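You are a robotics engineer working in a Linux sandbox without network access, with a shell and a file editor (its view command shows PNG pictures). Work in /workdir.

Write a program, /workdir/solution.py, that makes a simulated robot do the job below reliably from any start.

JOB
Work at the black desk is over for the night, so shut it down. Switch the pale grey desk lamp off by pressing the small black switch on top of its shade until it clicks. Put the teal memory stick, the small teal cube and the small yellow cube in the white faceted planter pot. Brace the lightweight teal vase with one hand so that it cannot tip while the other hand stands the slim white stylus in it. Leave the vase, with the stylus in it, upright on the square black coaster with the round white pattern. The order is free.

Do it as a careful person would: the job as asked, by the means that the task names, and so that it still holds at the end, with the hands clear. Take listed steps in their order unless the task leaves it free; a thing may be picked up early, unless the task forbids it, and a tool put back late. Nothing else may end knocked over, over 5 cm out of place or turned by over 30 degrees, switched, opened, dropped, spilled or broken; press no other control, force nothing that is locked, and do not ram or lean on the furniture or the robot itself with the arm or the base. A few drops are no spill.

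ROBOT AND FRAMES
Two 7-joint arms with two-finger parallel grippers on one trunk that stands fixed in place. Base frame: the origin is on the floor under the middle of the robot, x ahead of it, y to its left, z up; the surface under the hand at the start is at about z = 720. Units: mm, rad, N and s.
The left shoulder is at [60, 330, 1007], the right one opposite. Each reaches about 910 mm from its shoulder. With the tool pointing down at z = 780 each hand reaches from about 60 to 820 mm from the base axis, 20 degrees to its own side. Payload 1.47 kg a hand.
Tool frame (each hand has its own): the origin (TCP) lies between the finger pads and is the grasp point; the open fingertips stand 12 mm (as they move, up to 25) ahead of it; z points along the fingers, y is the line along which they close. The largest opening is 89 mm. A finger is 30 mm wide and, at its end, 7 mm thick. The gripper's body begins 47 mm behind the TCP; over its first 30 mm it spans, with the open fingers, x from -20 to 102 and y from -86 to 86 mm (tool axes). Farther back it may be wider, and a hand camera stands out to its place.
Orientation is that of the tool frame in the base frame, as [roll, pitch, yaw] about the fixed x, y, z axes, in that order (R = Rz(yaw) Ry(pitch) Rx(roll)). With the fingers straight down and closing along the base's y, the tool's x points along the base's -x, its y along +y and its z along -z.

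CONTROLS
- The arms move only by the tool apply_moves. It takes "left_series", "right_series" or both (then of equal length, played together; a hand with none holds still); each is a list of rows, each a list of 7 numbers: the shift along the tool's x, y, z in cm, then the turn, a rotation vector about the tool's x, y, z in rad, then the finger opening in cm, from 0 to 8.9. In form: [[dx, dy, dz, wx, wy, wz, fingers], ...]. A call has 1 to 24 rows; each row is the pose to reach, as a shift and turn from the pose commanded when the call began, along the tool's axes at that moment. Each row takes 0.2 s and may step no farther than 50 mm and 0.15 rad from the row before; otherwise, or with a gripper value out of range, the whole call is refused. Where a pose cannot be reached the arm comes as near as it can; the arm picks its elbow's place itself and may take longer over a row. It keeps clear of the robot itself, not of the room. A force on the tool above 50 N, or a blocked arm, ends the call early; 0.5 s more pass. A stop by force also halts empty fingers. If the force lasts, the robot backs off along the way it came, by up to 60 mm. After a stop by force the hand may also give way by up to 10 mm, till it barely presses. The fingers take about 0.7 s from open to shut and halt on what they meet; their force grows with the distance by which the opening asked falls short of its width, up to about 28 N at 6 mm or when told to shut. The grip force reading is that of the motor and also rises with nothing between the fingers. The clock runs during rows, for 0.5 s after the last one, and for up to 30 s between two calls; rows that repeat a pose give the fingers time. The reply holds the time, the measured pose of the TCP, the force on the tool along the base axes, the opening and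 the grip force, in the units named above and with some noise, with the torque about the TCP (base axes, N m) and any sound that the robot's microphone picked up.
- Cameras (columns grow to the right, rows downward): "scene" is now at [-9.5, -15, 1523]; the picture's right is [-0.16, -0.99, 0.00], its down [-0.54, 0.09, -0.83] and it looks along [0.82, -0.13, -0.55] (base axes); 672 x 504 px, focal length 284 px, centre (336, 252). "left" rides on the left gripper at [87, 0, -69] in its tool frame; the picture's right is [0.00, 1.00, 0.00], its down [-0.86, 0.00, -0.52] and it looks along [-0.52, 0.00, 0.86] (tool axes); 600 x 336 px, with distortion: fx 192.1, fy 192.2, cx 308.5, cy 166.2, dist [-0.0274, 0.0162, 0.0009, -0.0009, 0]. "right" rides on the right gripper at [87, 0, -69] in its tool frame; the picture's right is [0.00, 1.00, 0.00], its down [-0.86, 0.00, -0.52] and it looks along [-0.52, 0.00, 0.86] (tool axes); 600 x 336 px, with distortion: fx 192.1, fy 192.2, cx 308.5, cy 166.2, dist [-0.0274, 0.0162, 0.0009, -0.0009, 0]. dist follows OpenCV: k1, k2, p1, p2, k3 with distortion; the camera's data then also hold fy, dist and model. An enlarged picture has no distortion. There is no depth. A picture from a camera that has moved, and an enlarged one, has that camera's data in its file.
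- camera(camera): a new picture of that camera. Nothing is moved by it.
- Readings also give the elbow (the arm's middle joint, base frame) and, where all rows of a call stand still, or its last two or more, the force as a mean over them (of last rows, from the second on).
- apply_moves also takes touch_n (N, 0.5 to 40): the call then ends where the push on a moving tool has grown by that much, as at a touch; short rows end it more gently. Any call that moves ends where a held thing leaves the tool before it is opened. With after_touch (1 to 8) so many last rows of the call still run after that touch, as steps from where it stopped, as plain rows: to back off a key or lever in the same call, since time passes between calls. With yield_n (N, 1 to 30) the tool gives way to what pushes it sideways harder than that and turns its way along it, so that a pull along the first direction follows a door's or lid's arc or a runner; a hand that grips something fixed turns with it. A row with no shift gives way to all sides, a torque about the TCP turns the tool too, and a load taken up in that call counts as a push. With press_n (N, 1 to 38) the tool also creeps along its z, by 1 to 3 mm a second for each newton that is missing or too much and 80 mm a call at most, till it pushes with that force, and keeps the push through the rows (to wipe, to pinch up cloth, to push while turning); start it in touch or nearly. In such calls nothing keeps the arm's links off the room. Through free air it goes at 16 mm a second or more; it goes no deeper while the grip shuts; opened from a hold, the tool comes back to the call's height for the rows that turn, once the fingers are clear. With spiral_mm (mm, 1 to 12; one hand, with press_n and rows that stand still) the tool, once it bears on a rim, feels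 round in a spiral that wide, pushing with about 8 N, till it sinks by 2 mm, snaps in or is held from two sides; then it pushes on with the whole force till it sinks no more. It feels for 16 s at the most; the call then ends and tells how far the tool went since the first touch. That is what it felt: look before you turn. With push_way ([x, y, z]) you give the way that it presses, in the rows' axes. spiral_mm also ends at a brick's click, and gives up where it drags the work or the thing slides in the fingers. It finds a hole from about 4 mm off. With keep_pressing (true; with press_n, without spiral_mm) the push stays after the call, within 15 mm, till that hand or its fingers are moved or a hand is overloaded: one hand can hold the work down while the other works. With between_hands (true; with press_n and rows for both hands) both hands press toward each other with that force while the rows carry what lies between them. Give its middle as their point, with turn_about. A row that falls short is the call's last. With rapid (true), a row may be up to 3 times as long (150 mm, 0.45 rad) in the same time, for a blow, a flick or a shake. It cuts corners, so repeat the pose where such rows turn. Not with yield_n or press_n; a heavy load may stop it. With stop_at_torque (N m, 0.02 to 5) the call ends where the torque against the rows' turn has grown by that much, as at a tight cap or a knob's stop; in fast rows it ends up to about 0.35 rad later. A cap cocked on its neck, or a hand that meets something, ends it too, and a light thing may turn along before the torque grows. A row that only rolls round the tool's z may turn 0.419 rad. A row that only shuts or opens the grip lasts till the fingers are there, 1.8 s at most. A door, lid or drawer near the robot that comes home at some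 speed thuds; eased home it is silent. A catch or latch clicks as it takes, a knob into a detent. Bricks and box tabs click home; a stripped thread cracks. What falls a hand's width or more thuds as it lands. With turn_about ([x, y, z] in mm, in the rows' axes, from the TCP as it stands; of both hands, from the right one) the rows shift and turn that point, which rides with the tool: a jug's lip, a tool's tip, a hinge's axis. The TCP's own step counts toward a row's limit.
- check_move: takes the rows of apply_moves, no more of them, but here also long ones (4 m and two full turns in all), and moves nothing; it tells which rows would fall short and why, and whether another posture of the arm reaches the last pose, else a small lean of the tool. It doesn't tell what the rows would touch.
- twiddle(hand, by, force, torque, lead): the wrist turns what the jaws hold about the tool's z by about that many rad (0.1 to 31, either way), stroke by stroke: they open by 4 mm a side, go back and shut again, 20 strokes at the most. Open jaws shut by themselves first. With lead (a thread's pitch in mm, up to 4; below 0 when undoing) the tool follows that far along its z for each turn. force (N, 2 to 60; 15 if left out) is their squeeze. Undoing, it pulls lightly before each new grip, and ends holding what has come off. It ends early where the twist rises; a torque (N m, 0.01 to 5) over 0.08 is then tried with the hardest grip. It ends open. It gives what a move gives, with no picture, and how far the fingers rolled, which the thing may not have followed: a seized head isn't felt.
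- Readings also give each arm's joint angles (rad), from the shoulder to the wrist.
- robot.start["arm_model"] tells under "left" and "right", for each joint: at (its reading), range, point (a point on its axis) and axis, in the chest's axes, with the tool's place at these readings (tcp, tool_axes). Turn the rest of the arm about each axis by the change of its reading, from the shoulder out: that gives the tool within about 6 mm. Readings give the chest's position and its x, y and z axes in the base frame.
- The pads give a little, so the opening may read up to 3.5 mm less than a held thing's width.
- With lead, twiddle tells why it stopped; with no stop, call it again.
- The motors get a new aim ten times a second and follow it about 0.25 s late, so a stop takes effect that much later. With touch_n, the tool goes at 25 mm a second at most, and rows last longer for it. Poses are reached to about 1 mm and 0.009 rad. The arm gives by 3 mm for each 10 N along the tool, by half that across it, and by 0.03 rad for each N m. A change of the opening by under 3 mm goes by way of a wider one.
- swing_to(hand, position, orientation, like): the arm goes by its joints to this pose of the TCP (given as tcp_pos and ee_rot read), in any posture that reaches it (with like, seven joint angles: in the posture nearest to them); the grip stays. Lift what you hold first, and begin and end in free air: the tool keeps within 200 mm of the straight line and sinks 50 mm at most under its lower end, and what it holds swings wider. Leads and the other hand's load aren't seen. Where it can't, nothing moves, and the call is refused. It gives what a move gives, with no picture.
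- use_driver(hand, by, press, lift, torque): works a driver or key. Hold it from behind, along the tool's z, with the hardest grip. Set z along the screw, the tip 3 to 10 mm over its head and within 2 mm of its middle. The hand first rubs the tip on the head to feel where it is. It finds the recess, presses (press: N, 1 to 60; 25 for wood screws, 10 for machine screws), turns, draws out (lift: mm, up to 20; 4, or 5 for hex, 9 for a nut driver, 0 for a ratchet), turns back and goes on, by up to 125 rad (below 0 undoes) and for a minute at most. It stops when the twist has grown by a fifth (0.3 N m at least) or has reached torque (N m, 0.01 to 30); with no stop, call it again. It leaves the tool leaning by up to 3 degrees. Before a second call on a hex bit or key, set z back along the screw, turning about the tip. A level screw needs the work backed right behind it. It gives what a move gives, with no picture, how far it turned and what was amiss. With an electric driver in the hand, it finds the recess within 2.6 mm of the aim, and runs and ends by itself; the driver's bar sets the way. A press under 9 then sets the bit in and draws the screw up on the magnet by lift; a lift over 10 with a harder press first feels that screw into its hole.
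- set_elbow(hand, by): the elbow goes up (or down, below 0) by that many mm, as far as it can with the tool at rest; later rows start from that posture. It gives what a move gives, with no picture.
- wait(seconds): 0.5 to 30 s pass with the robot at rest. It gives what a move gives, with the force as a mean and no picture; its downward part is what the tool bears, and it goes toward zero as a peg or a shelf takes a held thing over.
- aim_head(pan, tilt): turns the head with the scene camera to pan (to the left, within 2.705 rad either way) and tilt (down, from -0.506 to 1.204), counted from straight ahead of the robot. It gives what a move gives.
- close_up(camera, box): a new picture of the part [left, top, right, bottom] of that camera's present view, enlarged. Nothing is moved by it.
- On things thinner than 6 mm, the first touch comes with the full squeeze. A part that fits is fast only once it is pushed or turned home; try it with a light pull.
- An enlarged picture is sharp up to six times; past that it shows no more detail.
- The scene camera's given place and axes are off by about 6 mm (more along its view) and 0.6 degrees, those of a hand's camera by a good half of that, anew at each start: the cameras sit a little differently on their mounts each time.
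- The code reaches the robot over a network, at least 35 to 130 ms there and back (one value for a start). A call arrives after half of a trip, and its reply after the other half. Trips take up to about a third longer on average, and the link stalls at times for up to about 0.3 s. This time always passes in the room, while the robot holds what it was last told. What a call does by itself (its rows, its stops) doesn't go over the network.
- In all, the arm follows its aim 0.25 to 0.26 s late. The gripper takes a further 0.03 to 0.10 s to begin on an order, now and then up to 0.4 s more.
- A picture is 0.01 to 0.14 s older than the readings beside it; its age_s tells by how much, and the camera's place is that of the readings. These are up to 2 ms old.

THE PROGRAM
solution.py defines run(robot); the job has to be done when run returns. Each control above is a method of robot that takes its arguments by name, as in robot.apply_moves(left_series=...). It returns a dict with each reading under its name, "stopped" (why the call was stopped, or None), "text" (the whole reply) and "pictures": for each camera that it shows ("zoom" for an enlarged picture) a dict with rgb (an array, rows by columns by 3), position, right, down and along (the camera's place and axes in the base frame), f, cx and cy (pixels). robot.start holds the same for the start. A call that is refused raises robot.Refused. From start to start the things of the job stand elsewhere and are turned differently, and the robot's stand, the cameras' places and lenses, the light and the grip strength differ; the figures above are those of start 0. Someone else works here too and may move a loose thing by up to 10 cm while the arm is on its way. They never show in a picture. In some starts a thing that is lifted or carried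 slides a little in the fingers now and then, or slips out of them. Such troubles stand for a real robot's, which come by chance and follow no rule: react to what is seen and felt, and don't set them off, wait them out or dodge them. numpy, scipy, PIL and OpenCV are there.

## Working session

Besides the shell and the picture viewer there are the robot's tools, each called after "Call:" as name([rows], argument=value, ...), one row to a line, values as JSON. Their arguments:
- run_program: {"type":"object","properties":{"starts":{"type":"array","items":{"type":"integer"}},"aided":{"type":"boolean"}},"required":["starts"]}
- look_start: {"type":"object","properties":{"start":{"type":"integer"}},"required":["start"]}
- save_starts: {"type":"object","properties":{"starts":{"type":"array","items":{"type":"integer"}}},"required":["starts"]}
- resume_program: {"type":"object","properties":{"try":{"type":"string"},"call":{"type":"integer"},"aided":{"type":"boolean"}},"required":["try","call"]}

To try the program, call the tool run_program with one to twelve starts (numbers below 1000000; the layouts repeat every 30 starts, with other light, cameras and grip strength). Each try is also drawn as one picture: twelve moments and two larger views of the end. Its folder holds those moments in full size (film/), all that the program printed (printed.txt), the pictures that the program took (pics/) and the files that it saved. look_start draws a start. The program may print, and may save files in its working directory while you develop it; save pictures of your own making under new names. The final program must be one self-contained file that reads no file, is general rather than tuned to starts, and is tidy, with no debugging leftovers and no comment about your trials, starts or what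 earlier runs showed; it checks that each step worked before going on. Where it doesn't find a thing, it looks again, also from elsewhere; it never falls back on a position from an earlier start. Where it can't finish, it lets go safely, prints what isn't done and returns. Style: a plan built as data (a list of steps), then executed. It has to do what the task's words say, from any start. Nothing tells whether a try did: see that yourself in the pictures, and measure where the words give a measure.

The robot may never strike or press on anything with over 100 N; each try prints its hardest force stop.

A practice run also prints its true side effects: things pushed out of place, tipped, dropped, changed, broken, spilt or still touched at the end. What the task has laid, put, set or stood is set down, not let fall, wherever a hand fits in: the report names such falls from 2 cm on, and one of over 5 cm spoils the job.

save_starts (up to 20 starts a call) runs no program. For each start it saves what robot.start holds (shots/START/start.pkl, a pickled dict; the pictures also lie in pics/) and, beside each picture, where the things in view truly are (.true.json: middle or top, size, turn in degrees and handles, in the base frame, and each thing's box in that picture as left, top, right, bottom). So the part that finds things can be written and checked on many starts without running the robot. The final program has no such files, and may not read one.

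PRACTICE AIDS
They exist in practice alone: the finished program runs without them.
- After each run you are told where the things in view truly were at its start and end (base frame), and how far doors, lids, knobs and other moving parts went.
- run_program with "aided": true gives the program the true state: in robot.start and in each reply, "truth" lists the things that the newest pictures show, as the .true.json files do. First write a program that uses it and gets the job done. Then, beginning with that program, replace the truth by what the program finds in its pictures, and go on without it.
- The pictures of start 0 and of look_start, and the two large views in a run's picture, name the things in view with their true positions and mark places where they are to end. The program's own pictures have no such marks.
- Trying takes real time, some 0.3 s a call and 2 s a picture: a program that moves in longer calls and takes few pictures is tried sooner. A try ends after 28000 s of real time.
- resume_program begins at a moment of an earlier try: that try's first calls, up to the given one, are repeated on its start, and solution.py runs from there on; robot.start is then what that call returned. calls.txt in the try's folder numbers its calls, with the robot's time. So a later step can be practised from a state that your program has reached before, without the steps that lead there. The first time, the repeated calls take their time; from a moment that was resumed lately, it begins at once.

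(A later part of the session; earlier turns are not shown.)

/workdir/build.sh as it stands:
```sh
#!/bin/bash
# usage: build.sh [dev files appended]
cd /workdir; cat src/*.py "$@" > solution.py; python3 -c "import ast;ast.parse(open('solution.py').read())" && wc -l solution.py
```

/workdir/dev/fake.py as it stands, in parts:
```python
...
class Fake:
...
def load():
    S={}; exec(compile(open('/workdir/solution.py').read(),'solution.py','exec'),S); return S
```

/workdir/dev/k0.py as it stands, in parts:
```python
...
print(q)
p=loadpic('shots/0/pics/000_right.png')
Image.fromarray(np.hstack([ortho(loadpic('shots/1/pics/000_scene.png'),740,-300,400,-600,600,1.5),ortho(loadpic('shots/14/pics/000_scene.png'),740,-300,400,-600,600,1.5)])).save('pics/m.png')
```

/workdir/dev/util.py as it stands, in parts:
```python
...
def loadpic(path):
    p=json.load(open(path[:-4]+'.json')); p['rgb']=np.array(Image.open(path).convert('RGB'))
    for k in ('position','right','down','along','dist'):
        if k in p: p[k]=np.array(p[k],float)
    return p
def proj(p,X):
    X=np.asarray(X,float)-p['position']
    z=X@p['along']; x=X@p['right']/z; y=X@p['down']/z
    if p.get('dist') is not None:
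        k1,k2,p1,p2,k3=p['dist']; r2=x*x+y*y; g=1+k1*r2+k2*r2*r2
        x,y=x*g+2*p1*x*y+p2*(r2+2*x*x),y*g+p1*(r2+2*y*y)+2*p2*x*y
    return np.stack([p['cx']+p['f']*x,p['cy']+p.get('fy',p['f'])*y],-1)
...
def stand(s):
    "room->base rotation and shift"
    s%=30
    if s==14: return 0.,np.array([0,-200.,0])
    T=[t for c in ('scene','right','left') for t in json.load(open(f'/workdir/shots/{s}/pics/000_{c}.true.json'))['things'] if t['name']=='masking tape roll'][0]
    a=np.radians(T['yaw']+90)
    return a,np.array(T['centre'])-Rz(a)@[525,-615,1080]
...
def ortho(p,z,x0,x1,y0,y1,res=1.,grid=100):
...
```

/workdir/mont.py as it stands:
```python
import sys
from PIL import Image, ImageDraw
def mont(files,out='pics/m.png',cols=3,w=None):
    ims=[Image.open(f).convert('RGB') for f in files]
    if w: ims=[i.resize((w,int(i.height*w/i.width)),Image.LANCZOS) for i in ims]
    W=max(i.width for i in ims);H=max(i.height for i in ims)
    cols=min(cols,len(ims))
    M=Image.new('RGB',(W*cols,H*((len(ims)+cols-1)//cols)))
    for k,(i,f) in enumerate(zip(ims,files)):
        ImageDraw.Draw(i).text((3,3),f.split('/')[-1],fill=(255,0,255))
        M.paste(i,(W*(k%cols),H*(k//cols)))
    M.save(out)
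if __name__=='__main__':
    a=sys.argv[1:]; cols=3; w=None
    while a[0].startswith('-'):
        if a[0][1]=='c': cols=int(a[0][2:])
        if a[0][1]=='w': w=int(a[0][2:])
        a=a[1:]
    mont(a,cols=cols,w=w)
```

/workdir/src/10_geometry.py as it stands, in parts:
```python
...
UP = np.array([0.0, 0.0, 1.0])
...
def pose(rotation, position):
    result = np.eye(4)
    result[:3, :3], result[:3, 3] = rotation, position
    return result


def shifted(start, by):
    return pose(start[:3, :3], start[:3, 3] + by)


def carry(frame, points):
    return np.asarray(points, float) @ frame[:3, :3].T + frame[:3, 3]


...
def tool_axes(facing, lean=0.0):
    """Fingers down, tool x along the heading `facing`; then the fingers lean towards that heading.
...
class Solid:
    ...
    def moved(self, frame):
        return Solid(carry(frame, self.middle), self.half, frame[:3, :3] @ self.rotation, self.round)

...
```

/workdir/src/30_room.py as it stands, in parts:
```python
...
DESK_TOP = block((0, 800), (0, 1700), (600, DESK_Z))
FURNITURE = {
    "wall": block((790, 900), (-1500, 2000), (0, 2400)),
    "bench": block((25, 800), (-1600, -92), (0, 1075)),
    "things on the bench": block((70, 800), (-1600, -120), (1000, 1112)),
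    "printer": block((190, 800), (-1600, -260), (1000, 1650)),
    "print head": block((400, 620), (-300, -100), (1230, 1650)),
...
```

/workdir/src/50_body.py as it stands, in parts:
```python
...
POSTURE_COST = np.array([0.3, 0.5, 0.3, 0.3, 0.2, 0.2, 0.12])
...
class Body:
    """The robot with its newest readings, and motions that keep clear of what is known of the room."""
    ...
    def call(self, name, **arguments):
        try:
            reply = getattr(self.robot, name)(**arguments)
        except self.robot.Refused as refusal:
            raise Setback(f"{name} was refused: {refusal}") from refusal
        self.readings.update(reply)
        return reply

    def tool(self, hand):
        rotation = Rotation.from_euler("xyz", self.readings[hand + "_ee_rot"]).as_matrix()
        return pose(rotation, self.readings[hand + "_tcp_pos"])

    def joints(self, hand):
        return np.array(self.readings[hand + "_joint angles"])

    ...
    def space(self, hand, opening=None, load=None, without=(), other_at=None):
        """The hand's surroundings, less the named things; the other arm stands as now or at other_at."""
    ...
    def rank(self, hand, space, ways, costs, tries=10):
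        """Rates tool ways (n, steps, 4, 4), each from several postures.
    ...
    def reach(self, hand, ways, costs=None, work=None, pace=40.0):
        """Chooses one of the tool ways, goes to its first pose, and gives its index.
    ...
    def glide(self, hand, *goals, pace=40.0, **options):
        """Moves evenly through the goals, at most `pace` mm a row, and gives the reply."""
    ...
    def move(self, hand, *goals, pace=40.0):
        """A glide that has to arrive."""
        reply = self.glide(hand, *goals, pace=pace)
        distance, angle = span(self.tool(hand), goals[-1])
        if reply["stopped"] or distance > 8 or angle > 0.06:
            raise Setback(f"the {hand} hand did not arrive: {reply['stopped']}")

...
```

View /workdir/pics/m.png

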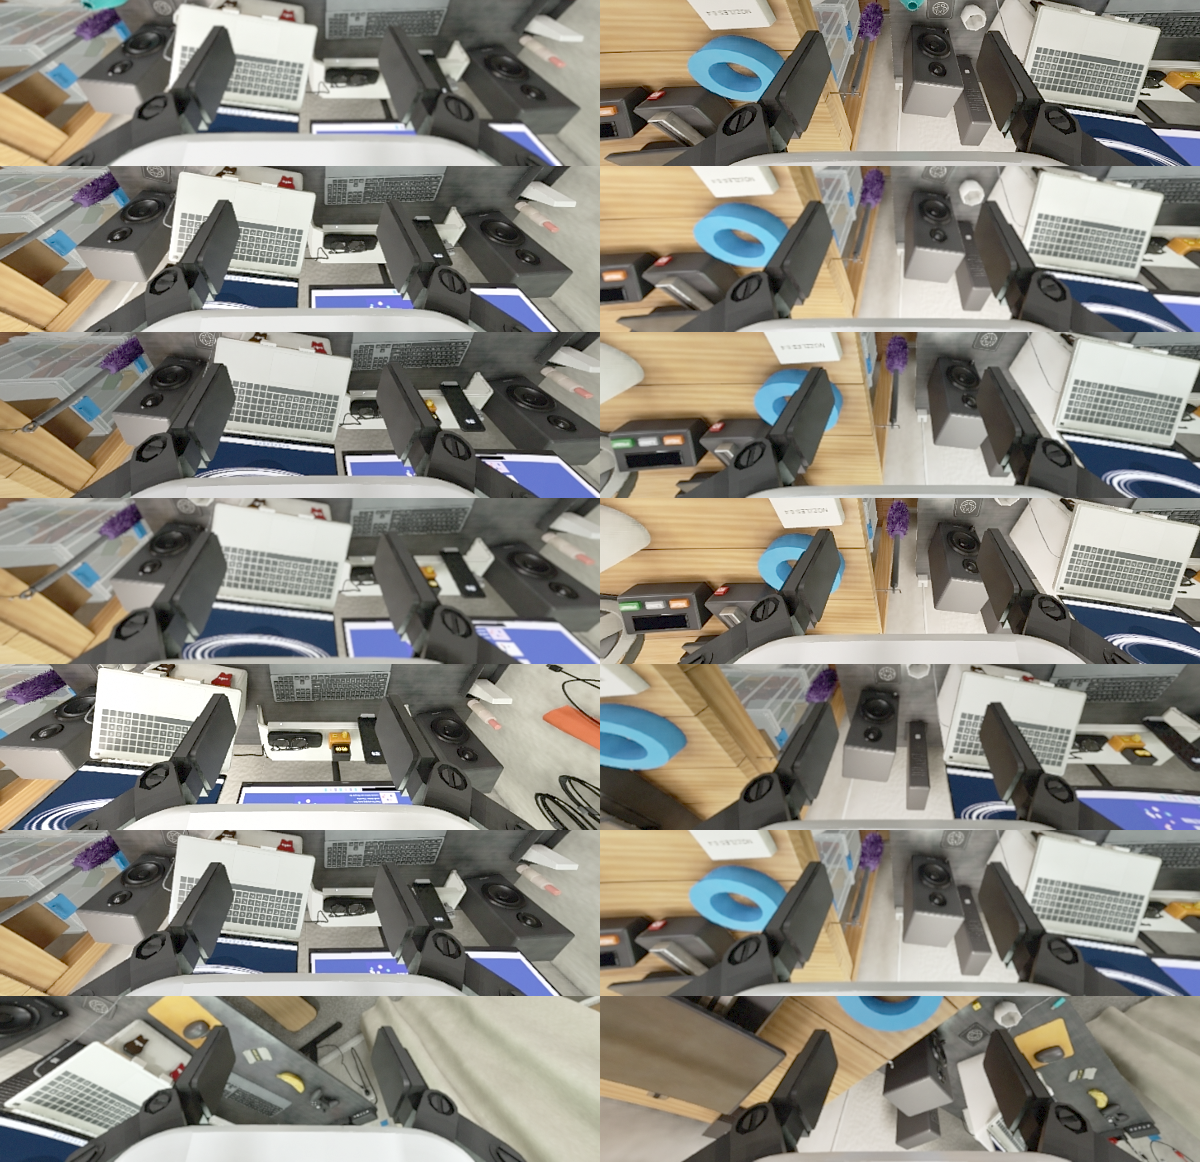

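```bash
cd /workdir && ./build.sh && cat > /tmp/map.py <<'E'
import sys,time; sys.path.insert(0,'dev')
from fake import *; from util import stand,Rz
S=load(); globals().update(S); rad=math.radians
def body(s):
    b=Body(Fake(s,S,False)); a,t=stand(s); b.desk_frame=pose(Rz(a),t)@pose(np.eye(3),[280,-395,0]); return b
def brace(V,az,lean):
    R=tool_axes(az,lean); at=pose(R,V+UP*88-R[:,2]*3); return [shifted(at,-R[:,2]*70),at]
def insert(V,az,lean):
    R=tool_axes(az,lean); at=pose(R,V+UP*152-R[:,2]*20); return [shifted(at,UP*145),shifted(at,UP*70),at,shifted(at,-R[:,2]*50)]
for s in (0,13,22,14,29):
  b=body(s); print('start',s,np.round(b.desk_frame[:3,3]))
  for hand,fn,leans in (('left',brace,(80,90)),('right',insert,(70,90))):
    for lean in leans:
      print(hand,fn.__name__,lean)
      for x in (70,150,230):
        line=''
        for y in (100,190,280):
            V=carry(b.desk_frame,[x,y,720]); azs=np.arange(-180,180,20)
            ways=np.array([fn(V,rad(a),rad(lean)) for a in azs])
            r=b.rank(hand,b.space(hand,60),ways,np.zeros(len(ways)),tries=12)
            arm=b.arms[hand]; best={}
            for c,i,q,_ in r: best[i]=min(best.get(i,99),c-np.abs(q-b.joints(hand))@POSTURE_COST)
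            line+=' '+''.join('.' if i not in best else str(min(9,int(best[i]*2))) for i in range(len(azs)))+' |'
        print('  x',x,line)
E
time python3 /tmp/map.py
```

```text
475 solution.py
start 0 [ 280. -395.    0.]
left brace 80
  x 70  ....12.5.......... | ....00.508........ | ....014.309....... |
  x 150  .....90.0......... | .....27000........ | ....5118.202...... |
  x 230  .....99900........ | ......5.000....... | ......20.000...... |
left brace 90
  x 70  ...9002.4......... | ...83...38........ | ........93........ |
  x 150  ....62............ | ....9.0.43........ | .......633.9...... |
  x 230  ......0902........ | .....9..020....... | ......200200...... |
right insert 70
  x 70  .0010000...08..... | 21.800002...9....9 | 4..8002001..400000 |
  x 150  ..2.1000..94...... | .....0000..7...... | .....90000470000.. |
  x 230  .....000045....... | ......000060...... | .......900101.0... |
right insert 90
  x 70  .1..009.....7..... | .9..0303.......... | 8....0152...96.621 |
  x 150  .....114...9...... | .....00.5..9...... | .....1002....8.5.. |
  x 230  ......01.......... | ......002..4...... | .......915..0..... |
start 13 [ 230. -295.    0.]
left brace 80
  x 70  .9..84...6........ | ....01.0.......... | ....0.....99...... |
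  x 150  .....37500........ | .....3.1401....... | ....504..9000..... |
  x 230  .....986009....... | ......613000...... | ......29.3000..... |
left brace 90
  x 70  .9.9103..3........ | ...94..6..6....... | .......85.6....... |
  x 150  .....1...3........ | ....921.649....... | .......4...30..... |
  x 230  ......0.3......... | .....9..3330...... | ......20.4390..... |
right insert 70
  x 70  900100011......... | 05.80100.1......94 | 0...00304.1..90001 |
  x 150  ..3.10000......... | .....0000......... | .....90006031400.. |
  x 230  .....00003........ | ......00002....... | .......90000200... |
right insert 90
  x 70  ..9.00.3.......... | ....0402.......... | .....0.8......9522 |
  x 150  .....304.......... | .....00.2......... | ......00029..9.5.. |
  x 230  ......014......... | ......0019........ | .......9002.1..... |
start 22 [ 230. -445.    0.]
left brace 80
  x 70  ....04.2.......... | ....01.10......... | ....00...1........ |
  x 150  .....190.......... | .....3900......... | ....517.10........ |
  x 230  ......3.0......... | ......5.04........ | ......29202....... |
left brace 90
  x 70  ...9004........... | ...930.73......... | .........3........ |
  x 150  .......6.......... | ....9.1.3......... | .......4.......... |
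  x 230  ......0.3......... | .....9..37........ | ......26335....... |
right insert 70
  x 70  .001001....97..... | 02.80100........74 | 6..500303...550.30 |
  x 150  ..2.1003..65...... | .9...000.......... | .....9000...3000.. |
  x 230  .....000..5....... | ......001.49...... | .......90192300... |
right insert 90
  x 70  .29.039.....6..... | 9...0.26.......... | 7....24......8.601 |
  x 150  .....03....5...... | .....009.......... | .....1025....9.5.. |
  x 230  ......04.......... | ......02...6...... | ........38..1..... |
start 14 [ 280. -595.    0.]
left brace 80
  x 70  ....01............ | ....0389.......... | ....0059.......... |
  x 150  .................. | .....180.......... | ....500.0......... |
  x 230  .................. | .......05......... | ......4400........ |
left brace 90
  x 70  ......3........... | ...83..9.......... | ......95.......... |
  x 150  .................. | ....9216.......... | .......33......... |
  x 230  .................. | .....942.......... | ......2502........ |
right insert 70
  x 70  900100....006..... | 01.8001...200...41 | 0..30003....000000 |
  x 150  ..2.100.9.01...... | .....004.9.0...... | .....900...00000.. |
  x 230  .....000210....... | ......002310...... | .......91500000... |
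right insert 90
  x 70  .0..03....005..... | 9...025...900..... | .....24.....04.501 |
  x 150  .....11...01...... | .....03...50...... | .....105...2059... |
  x 230  ......0..80....... | ......13.800...... | .......9..9005.... |
start 29 [ 201. -406.    0.]
left brace 80
  x 70  ...000............ | ....0009.......... | ...600099......... |
  x 150  ....0039.......... | ....0100.......... | ....000..9........ |
  x 230  .................. | .......0.......... | .....3750......... |
left brace 90
  x 70  ...00045.......... | ...002383......... | ...00914.......... |
  x 150  ....4............. | ....010.9......... | ....041009........ |
  x 230  .................. | .......1.......... | .....21.0......... |
right insert 70
  x 70  000000..........50 | .200000.......6... | ..0000091..910009. |
  x 150  9.00001........... | ..600000.......... | ...2000017.000.... |
  x 230  ...0001........... | ...9000072........ | .....90000008..... |
right insert 90
  x 70  ...000...........0 | ..00002..........5 | ...0000.....92029. |
  x 150  ..90008........... | ..800009.......... | ...10003...9...... |
  x 230  ...100............ | ....0013.......... | ....96001.48...... |
real	0m17.710s
user	0m17.432s
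sys	0m0.296s
```

```bash
cd /workdir && cat > /tmp/ov.py <<'E'
import sys; sys.path.insert(0,'dev')
from fake import *; from util import *
S=load(); globals().update(S)
D=pose(np.eye(3),[280,-395,0])
def draw(p,k=1,names=None):
    im=cv2.resize(p['rgb'],None,fx=k,fy=k,interpolation=cv2.INTER_CUBIC); im=(255*(im/255.)**0.7).astype(np.uint8)
    rng=np.random.default_rng(1)
    for n,s in list(FURNITURE.items())+[('desk',DESK_TOP)]:
        if names and n not in names: continue
        s=s.moved(D); col=tuple(int(c) for c in rng.integers(80,255,3)*np.array([1,rng.integers(2),1]))
        if s.round:
            a=np.linspace(0,2*np.pi,30); segs=[np.c_[s.half[0]*np.cos(a),s.half[0]*np.sin(a),a*0+z*s.half[2]] for z in (-1,1)]
        else:
            C=np.array(list(itertools.product((-1,1),repeat=3)))*s.half
            segs=[np.linspace(C[i],C[j],30) for i in range(8) for j in range(i) if bin(i^j).count('1')==1]
        for g in segs:
            X=g@s.rotation.T+s.middle; X=X[(X-p['position'])@p['along']>60]
            if len(X)>1:
                uv=proj(p,X)*k; uv=uv[np.abs(uv).max(1)<3000]
                if len(uv)>1: cv2.polylines(im,[uv.astype(np.int32)],False,col,1,cv2.LINE_AA)
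    return im
p=loadpic('runs/006_start0/pics/023_scene.png'); a=draw(p,2,('laptop','laptop stand','laptop lid','speaker','modem','mouse','duster','bench','desk','lamp shade','lamp cap','lamp arm'))[150:1000,250:1150]
o=ortho(p,720,260,800,-420,300,1.,100); o=(255*(o/255.)**0.6).astype(np.uint8)
M=np.zeros((850,900+720,3),np.uint8); M[:,:900]=a; M[:540,900:]=o
Image.fromarray(M).save('pics/m.png')
E
python3 /tmp/ov.py
```

```text
(no output)
```

View /workdir/pics/m.png

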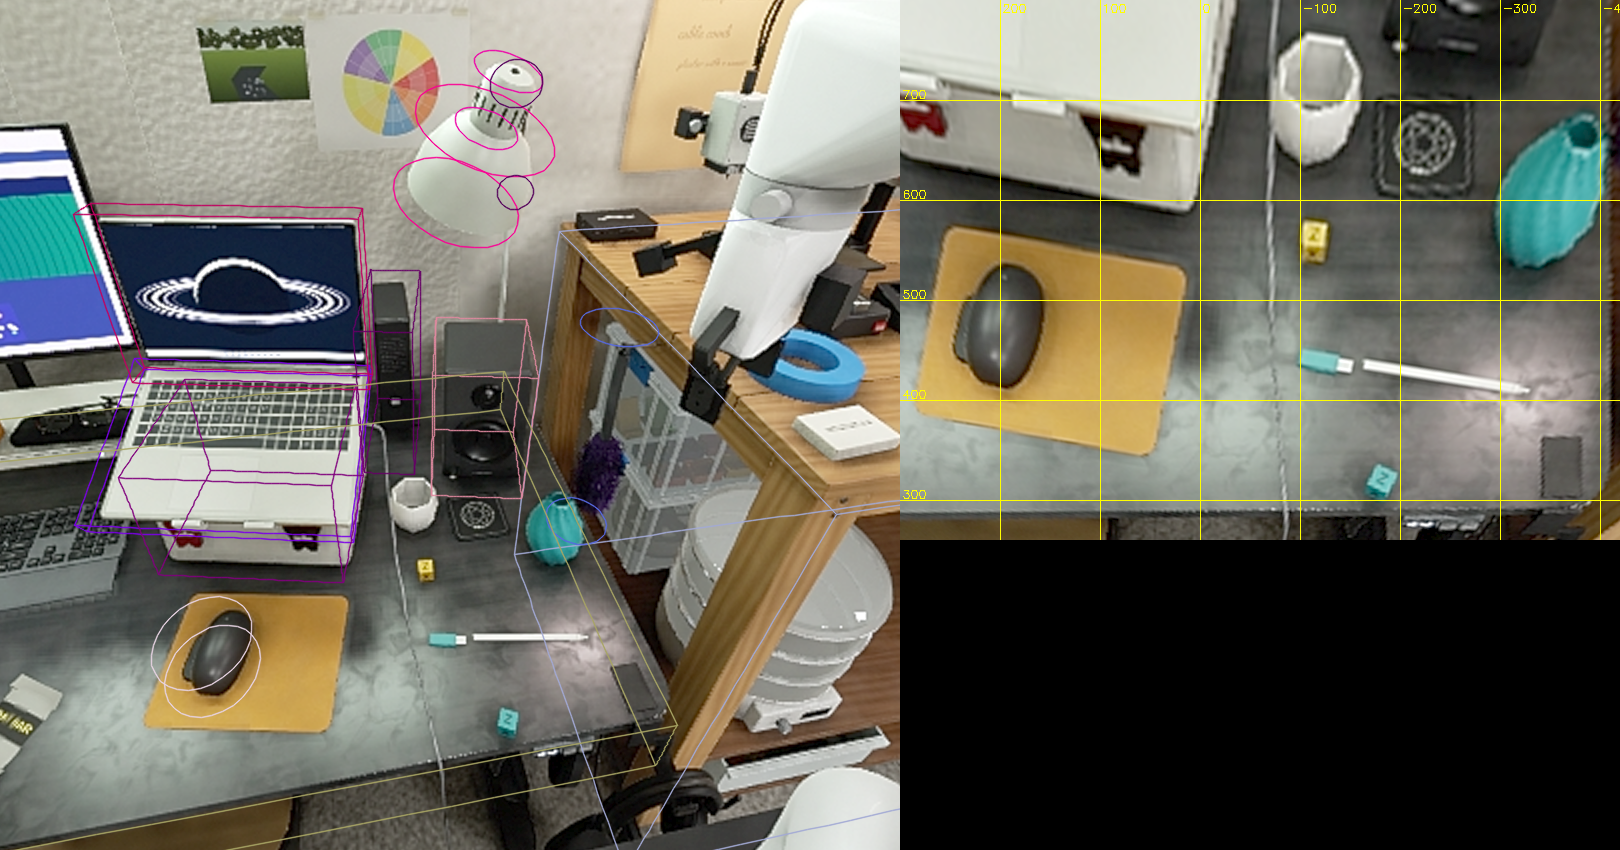

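```bash
cd /workdir && cat > /tmp/cab.py <<'E'
import sys; sys.path.insert(0,'dev')
from util import *
import glob
out=[]
for f in ['runs/006_start0/pics/051_right.png','runs/006_start0/pics/027_right.png','shots/0/pics/000_right.png','shots/0/pics/000_left.png']:
    p=loadpic(f); X,Z=np.meshgrid(np.arange(250,800,1.),np.arange(1000,690,-1.))
    P=np.stack([X,-52-(700-X)*0.035,Z],-1); uv=proj(p,P).astype(np.float32); uv[((P-p['position'])@p['along'])<20]=-9
    im=cv2.remap(p['rgb'],uv[...,0]-.5,uv[...,1]-.5,cv2.INTER_CUBIC); im=(255*(im/255.)**0.6).astype(np.uint8)
    for x in range(300,800,100): cv2.line(im,(x-250,0),(x-250,310),(255,255,0)); cv2.putText(im,str(x),(x-248,12),0,.4,(255,255,0))
    for z in (720,800,900): cv2.line(im,(0,1000-z),(550,1000-z),(255,255,0)); cv2.putText(im,str(z),(2,998-z),0,.4,(255,255,0))
    out.append(im)
Image.fromarray(np.vstack([np.hstack(out[:2]),np.hstack(out[2:])])).save('pics/m.png')
E
python3 /tmp/cab.py
```

```text
(no output)
```

View /workdir/pics/m.png

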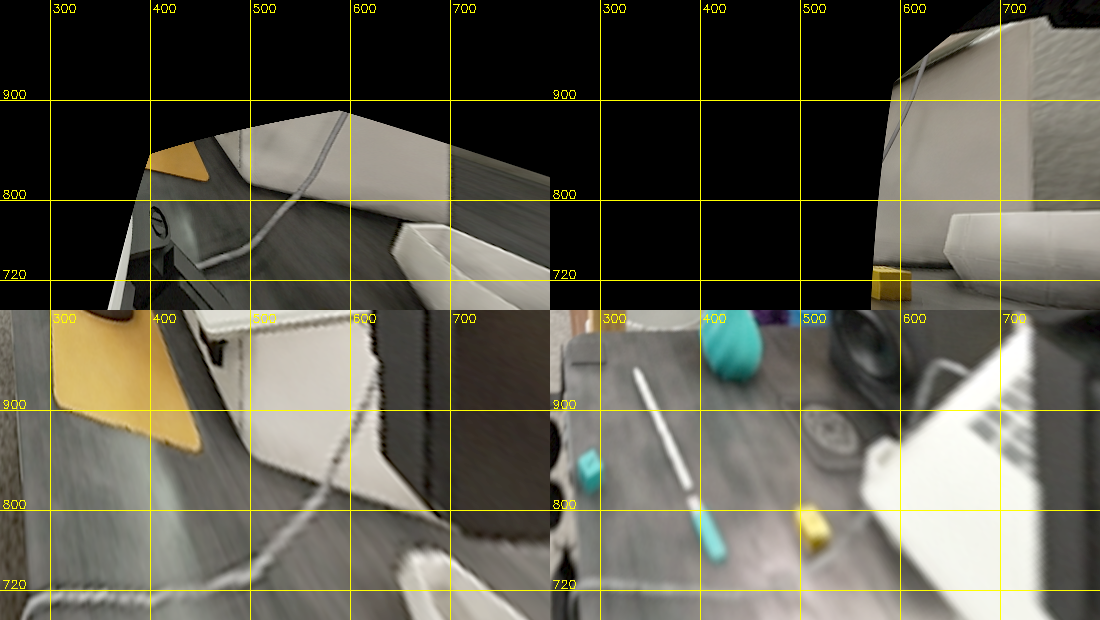

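```bash
cd /workdir && cat > dev/p3.py <<'E'

def run(robot):
    b=Body(robot); b.desk_frame=pose(np.eye(3),[280,-395,0]); rad=math.radians
    lead=lambda: print([t for t in b.readings.get('truth',[]) if 'lead' in t['name'] or t['name']=='laptop'])
    b.openings['right']=0
    C=np.array([560,-57,815.])
    def way(az):
        R=tool_axes(rad(az),rad(35)); at=pose(R,C-R[:,2]*10); return [shifted(at,[0,-50,0]),shifted(at,[0,-20,0])]
    ways=[way(a) for a in (0,10,20)]
    k=b.reach('right',ways)
    b.call('camera',camera='right'); lead()
    b.move('right',ways[k][1])
    for i in range(4):
        r=b.glide('right',shifted(b.tool('right'),[0,9,0]),pace=1.5,touch_n=3); b.call('wait',seconds=.6); lead()
        if r['stopped']: break
    b.call('camera',camera='right'); b.call('close_up',camera='scene',box=[260,255,470,415])
    b.move('right',ways[k][0],pace=10); b.call('wait',seconds=1.5); b.call('camera',camera='right'); lead()
E
./build.sh dev/p_log.py dev/p3.py
```

```text
521 solution.py
```

Call:
run_program(starts=[0], aided=true)

```text
start 0: the program ran to its end; ended at 23 s after 16 calls; force stops 0; side effects: none; picture: runs/007_start0/film.png
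truly, at the start (base frame, mm): memory stick middle [425.0, -111.0, 724.0], turned -102.0 degrees; printed planter middle [654.0, -98.0, 752.0], turned 104.0 degrees; test cube middle [302.0, -164.0, 731.0], turned -117.0 degrees; test cube middle [539.0, -99.0, 731.0], turned -95.0 degrees; printed vase middle [551.0, -315.0, 780.0], turned -164.0 degrees; stylus middle [407.0, -230.0, 724.0], turned 81.0 degrees; coaster middle [640.0, -210.0, 722.0], turned -90.0 degrees; nozzle box middle [398.0, -575.0, 1074.0], turned -86.0 degrees; masking tape roll middle [525.0, -615.0, 1080.0], turned -90.0 degrees
truly, at the end (base frame, mm): memory stick middle [425.0, -111.0, 724.0], turned -102.0 degrees; printed planter middle [654.0, -98.0, 752.0], turned 104.0 degrees; test cube middle [302.0, -164.0, 731.0], turned -117.0 degrees; test cube middle [539.0, -99.0, 731.0], turned -95.0 degrees; printed vase middle [551.0, -315.0, 780.0], turned -164.0 degrees; stylus middle [407.0, -230.0, 724.0], turned 81.0 degrees; coaster middle [640.0, -210.0, 722.0], turned -90.0 degrees; magnet clip middle [574.0, 83.0, 818.0], turned -102.0 degrees; powered speaker volume dial middle [726.0, -186.0, 746.0], turned to 0.0 degrees (shut 0.0, open 210.0); laptop power button middle [714.0, -20.0, 998.0], slid to -0.0 (shut 0.0, open 2.0); powered speaker middle [808.0, -257.0, 846.0], turned -102.0 degrees; laptop stand middle [673.0, 152.0, 869.0], turned -102.0 degrees; mouse pad middle [450.0, 163.0, 721.0], turned -101.0 degrees; laptop middle [653.0, 156.0, 949.0], turned -102.0 degrees; game console power button middle [878.0, -96.0, 810.0], slid to -0.0 (shut 0.0, open 2.0); mouse middle [462.0, 211.0, 745.0], turned -104.0 degrees
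truly, parts that move: powered speaker volume dial turns from 0 (shut) to 210 (open) degrees: 0 at the start, 0 to 0 on the way, 0 at the end; desk up button slides from 0 (shut) to 2 (open) mm: -0 at the start, -0 to -0 on the way, -0 at the end; mouse wheel turns from 0 (shut) to 360 (open) degrees: 0 at the start, 0 to 0 on the way, 0 at the end; laptop power button slides from 0 (shut) to 2 (open) mm: -0 at the start, -0 to -0 on the way, -0 at the end; game console power button slides from 0 (shut) to 2 (open) mm: -0 at the start, -0 to -0 on the way, -0 at the end
ze': [356.0, 246.0, 12.0], 'yaw': -102.0, 'tilt': 25, 'foot_top_z': [892.0, 1006.0]}]
  [3] t=7.0 (2s) apply_moves right rows=1 tcp=[554.3, -79.0, 823.4] F=[0.5, 0.2, -0.8] w=0.0 g=23.2 q=[1.06, 0.43, -0.4, 2.16, 1.64, -0.06, -1.28]  
  [4] t=8.9 (7s) apply_moves right rows=6 tcp=[555.1, -69.2, 822.9] F=[-1.0, 0.2, 0.7] w=0.0 g=22.8 q=[1.07, 0.44, -0.39, 2.16, 1.57, -0.07, -1.18]  
  [5] t=10.1 (3s) wait right rows=0 tcp=[555.3, -69.3, 823.1] F=[0.07, -0.08, 0.14] w=0.0 g=23.2 q=[1.07, 0.44, -0.39, 2.16, 1.57, -0.07, -1.19]  
[{'name': 'laptop', 'centre': [653.0, 156.0, 949.0], 'size': [356.0, 246.0, 12.0], 'yaw': -102.0, 'tilt': 25, 'foot_top_z': [892.0, 1006.0]}]
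  [6] t=11.8 (9s) apply_moves right rows=6 tcp=[555.6, -60.0, 822.4] F=[0.4, -0.4, 0.5] w=0.0 g=22.7 q=[1.09, 0.46, -0.4, 2.16, 1.49, -0.07, -1.09]  
  [7] t=13.0 (7s) wait right rows=0 tcp=[555.7, -59.9, 822.6] F=[0.16, -0.06, -0.05] w=0.0 g=22.7 q=[1.09, 0.46, -0.4, 2.16, 1.49, -0.07, -1.09]  
[{'name': 'laptop', 'centre': [653.0, 156.0, 949.0], 'size': [356.0, 246.0, 12.0], 'yaw': -102.0, 'tilt': 25, 'foot_top_z': [892.0, 1006.0]}]
  [8] t=14.8 (8s) apply_moves right rows=6 tcp=[555.9, -51.3, 822.5] F=[-0.5, -0.6, 0.1] w=0.0 g=22.4 q=[1.13, 0.47, -0.43, 2.15, 1.43, -0.06, -1.01]  
  [9] t=16.0 (5s) wait right rows=0 tcp=[556.0, -51.1, 822.7] F=[0.1, 0.15, 0.01] w=0.0 g=23.0 q=[1.12, 0.47, -0.43, 2.15, 1.43, -0.06, -1.01]  
[{'name': 'laptop', 'centre': [653.0, 156.0, 949.0], 'size': [356.0, 246.0, 12.0], 'yaw': -102.0, 'tilt': 25, 'foot_top_z': [892.0, 1006.0]}]
  [10] t=17.9 (9s) apply_moves right rows=6 tcp=[555.5, -42.1, 822.1] F=[0.1, 0.6, 0.5] w=0.0 g=22.7 q=[1.17, 0.48, -0.46, 2.15, 1.37, -0.05, -0.93]  
  [11] t=19.0 (6s) wait right rows=0 tcp=[555.4, -41.7, 822.1] F=[0.08, 0.21, -0.04] w=0.0 g=22.9 q=[1.17, 0.48, -0.46, 2.15, 1.38, -0.05, -0.93]  
[{'name': 'laptop', 'centre': [653.0, 156.0, 949.0], 'size': [356.0, 246.0, 12.0], 'yaw': -102.0, 'tilt': 25, 'foot_top_z': [892.0, 1006.0]}]
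  [12] camera right 
  [13] close_up scene 
  [14] t=21.2 (10s) apply_moves right rows=7 tcp=[554.0, -110.1, 823.0] F=[0.6, -0.4, 0.0] w=0.0 g=22.7 q=[1.04, 0.4, -0.44, 2.18, 1.81, -0.02, -1.5]  
  [15] t=23.3 (5s) wait right rows=0 tcp=[554.1, -110.1, 823.1] F=[0.01, -0.01, 0.14] w=0.0 g=23.1 q=[1.04, 0.4, -0.44, 2.18, 1.81, -0.02, -1.49]  
  [16] camera right 
[{'name': 'laptop', 'centre': [653.0, 156.0, 949.0], 'size': [356.0, 246.0, 12.0], 'yaw': -102.0, 'tilt': 25, 'foot_top_z': [892.0, 1006.0]}]
```

```bash
cd /workdir && R=runs/007_start0/pics; ls $R | grep png; python3 mont.py -c2 -w660 $(ls $R/*.png | grep -v 000_)
```

```text
000_left.png
000_right.png
000_scene.png
003_right.png
015_right.png
016_zoom.png
020_right.png
```

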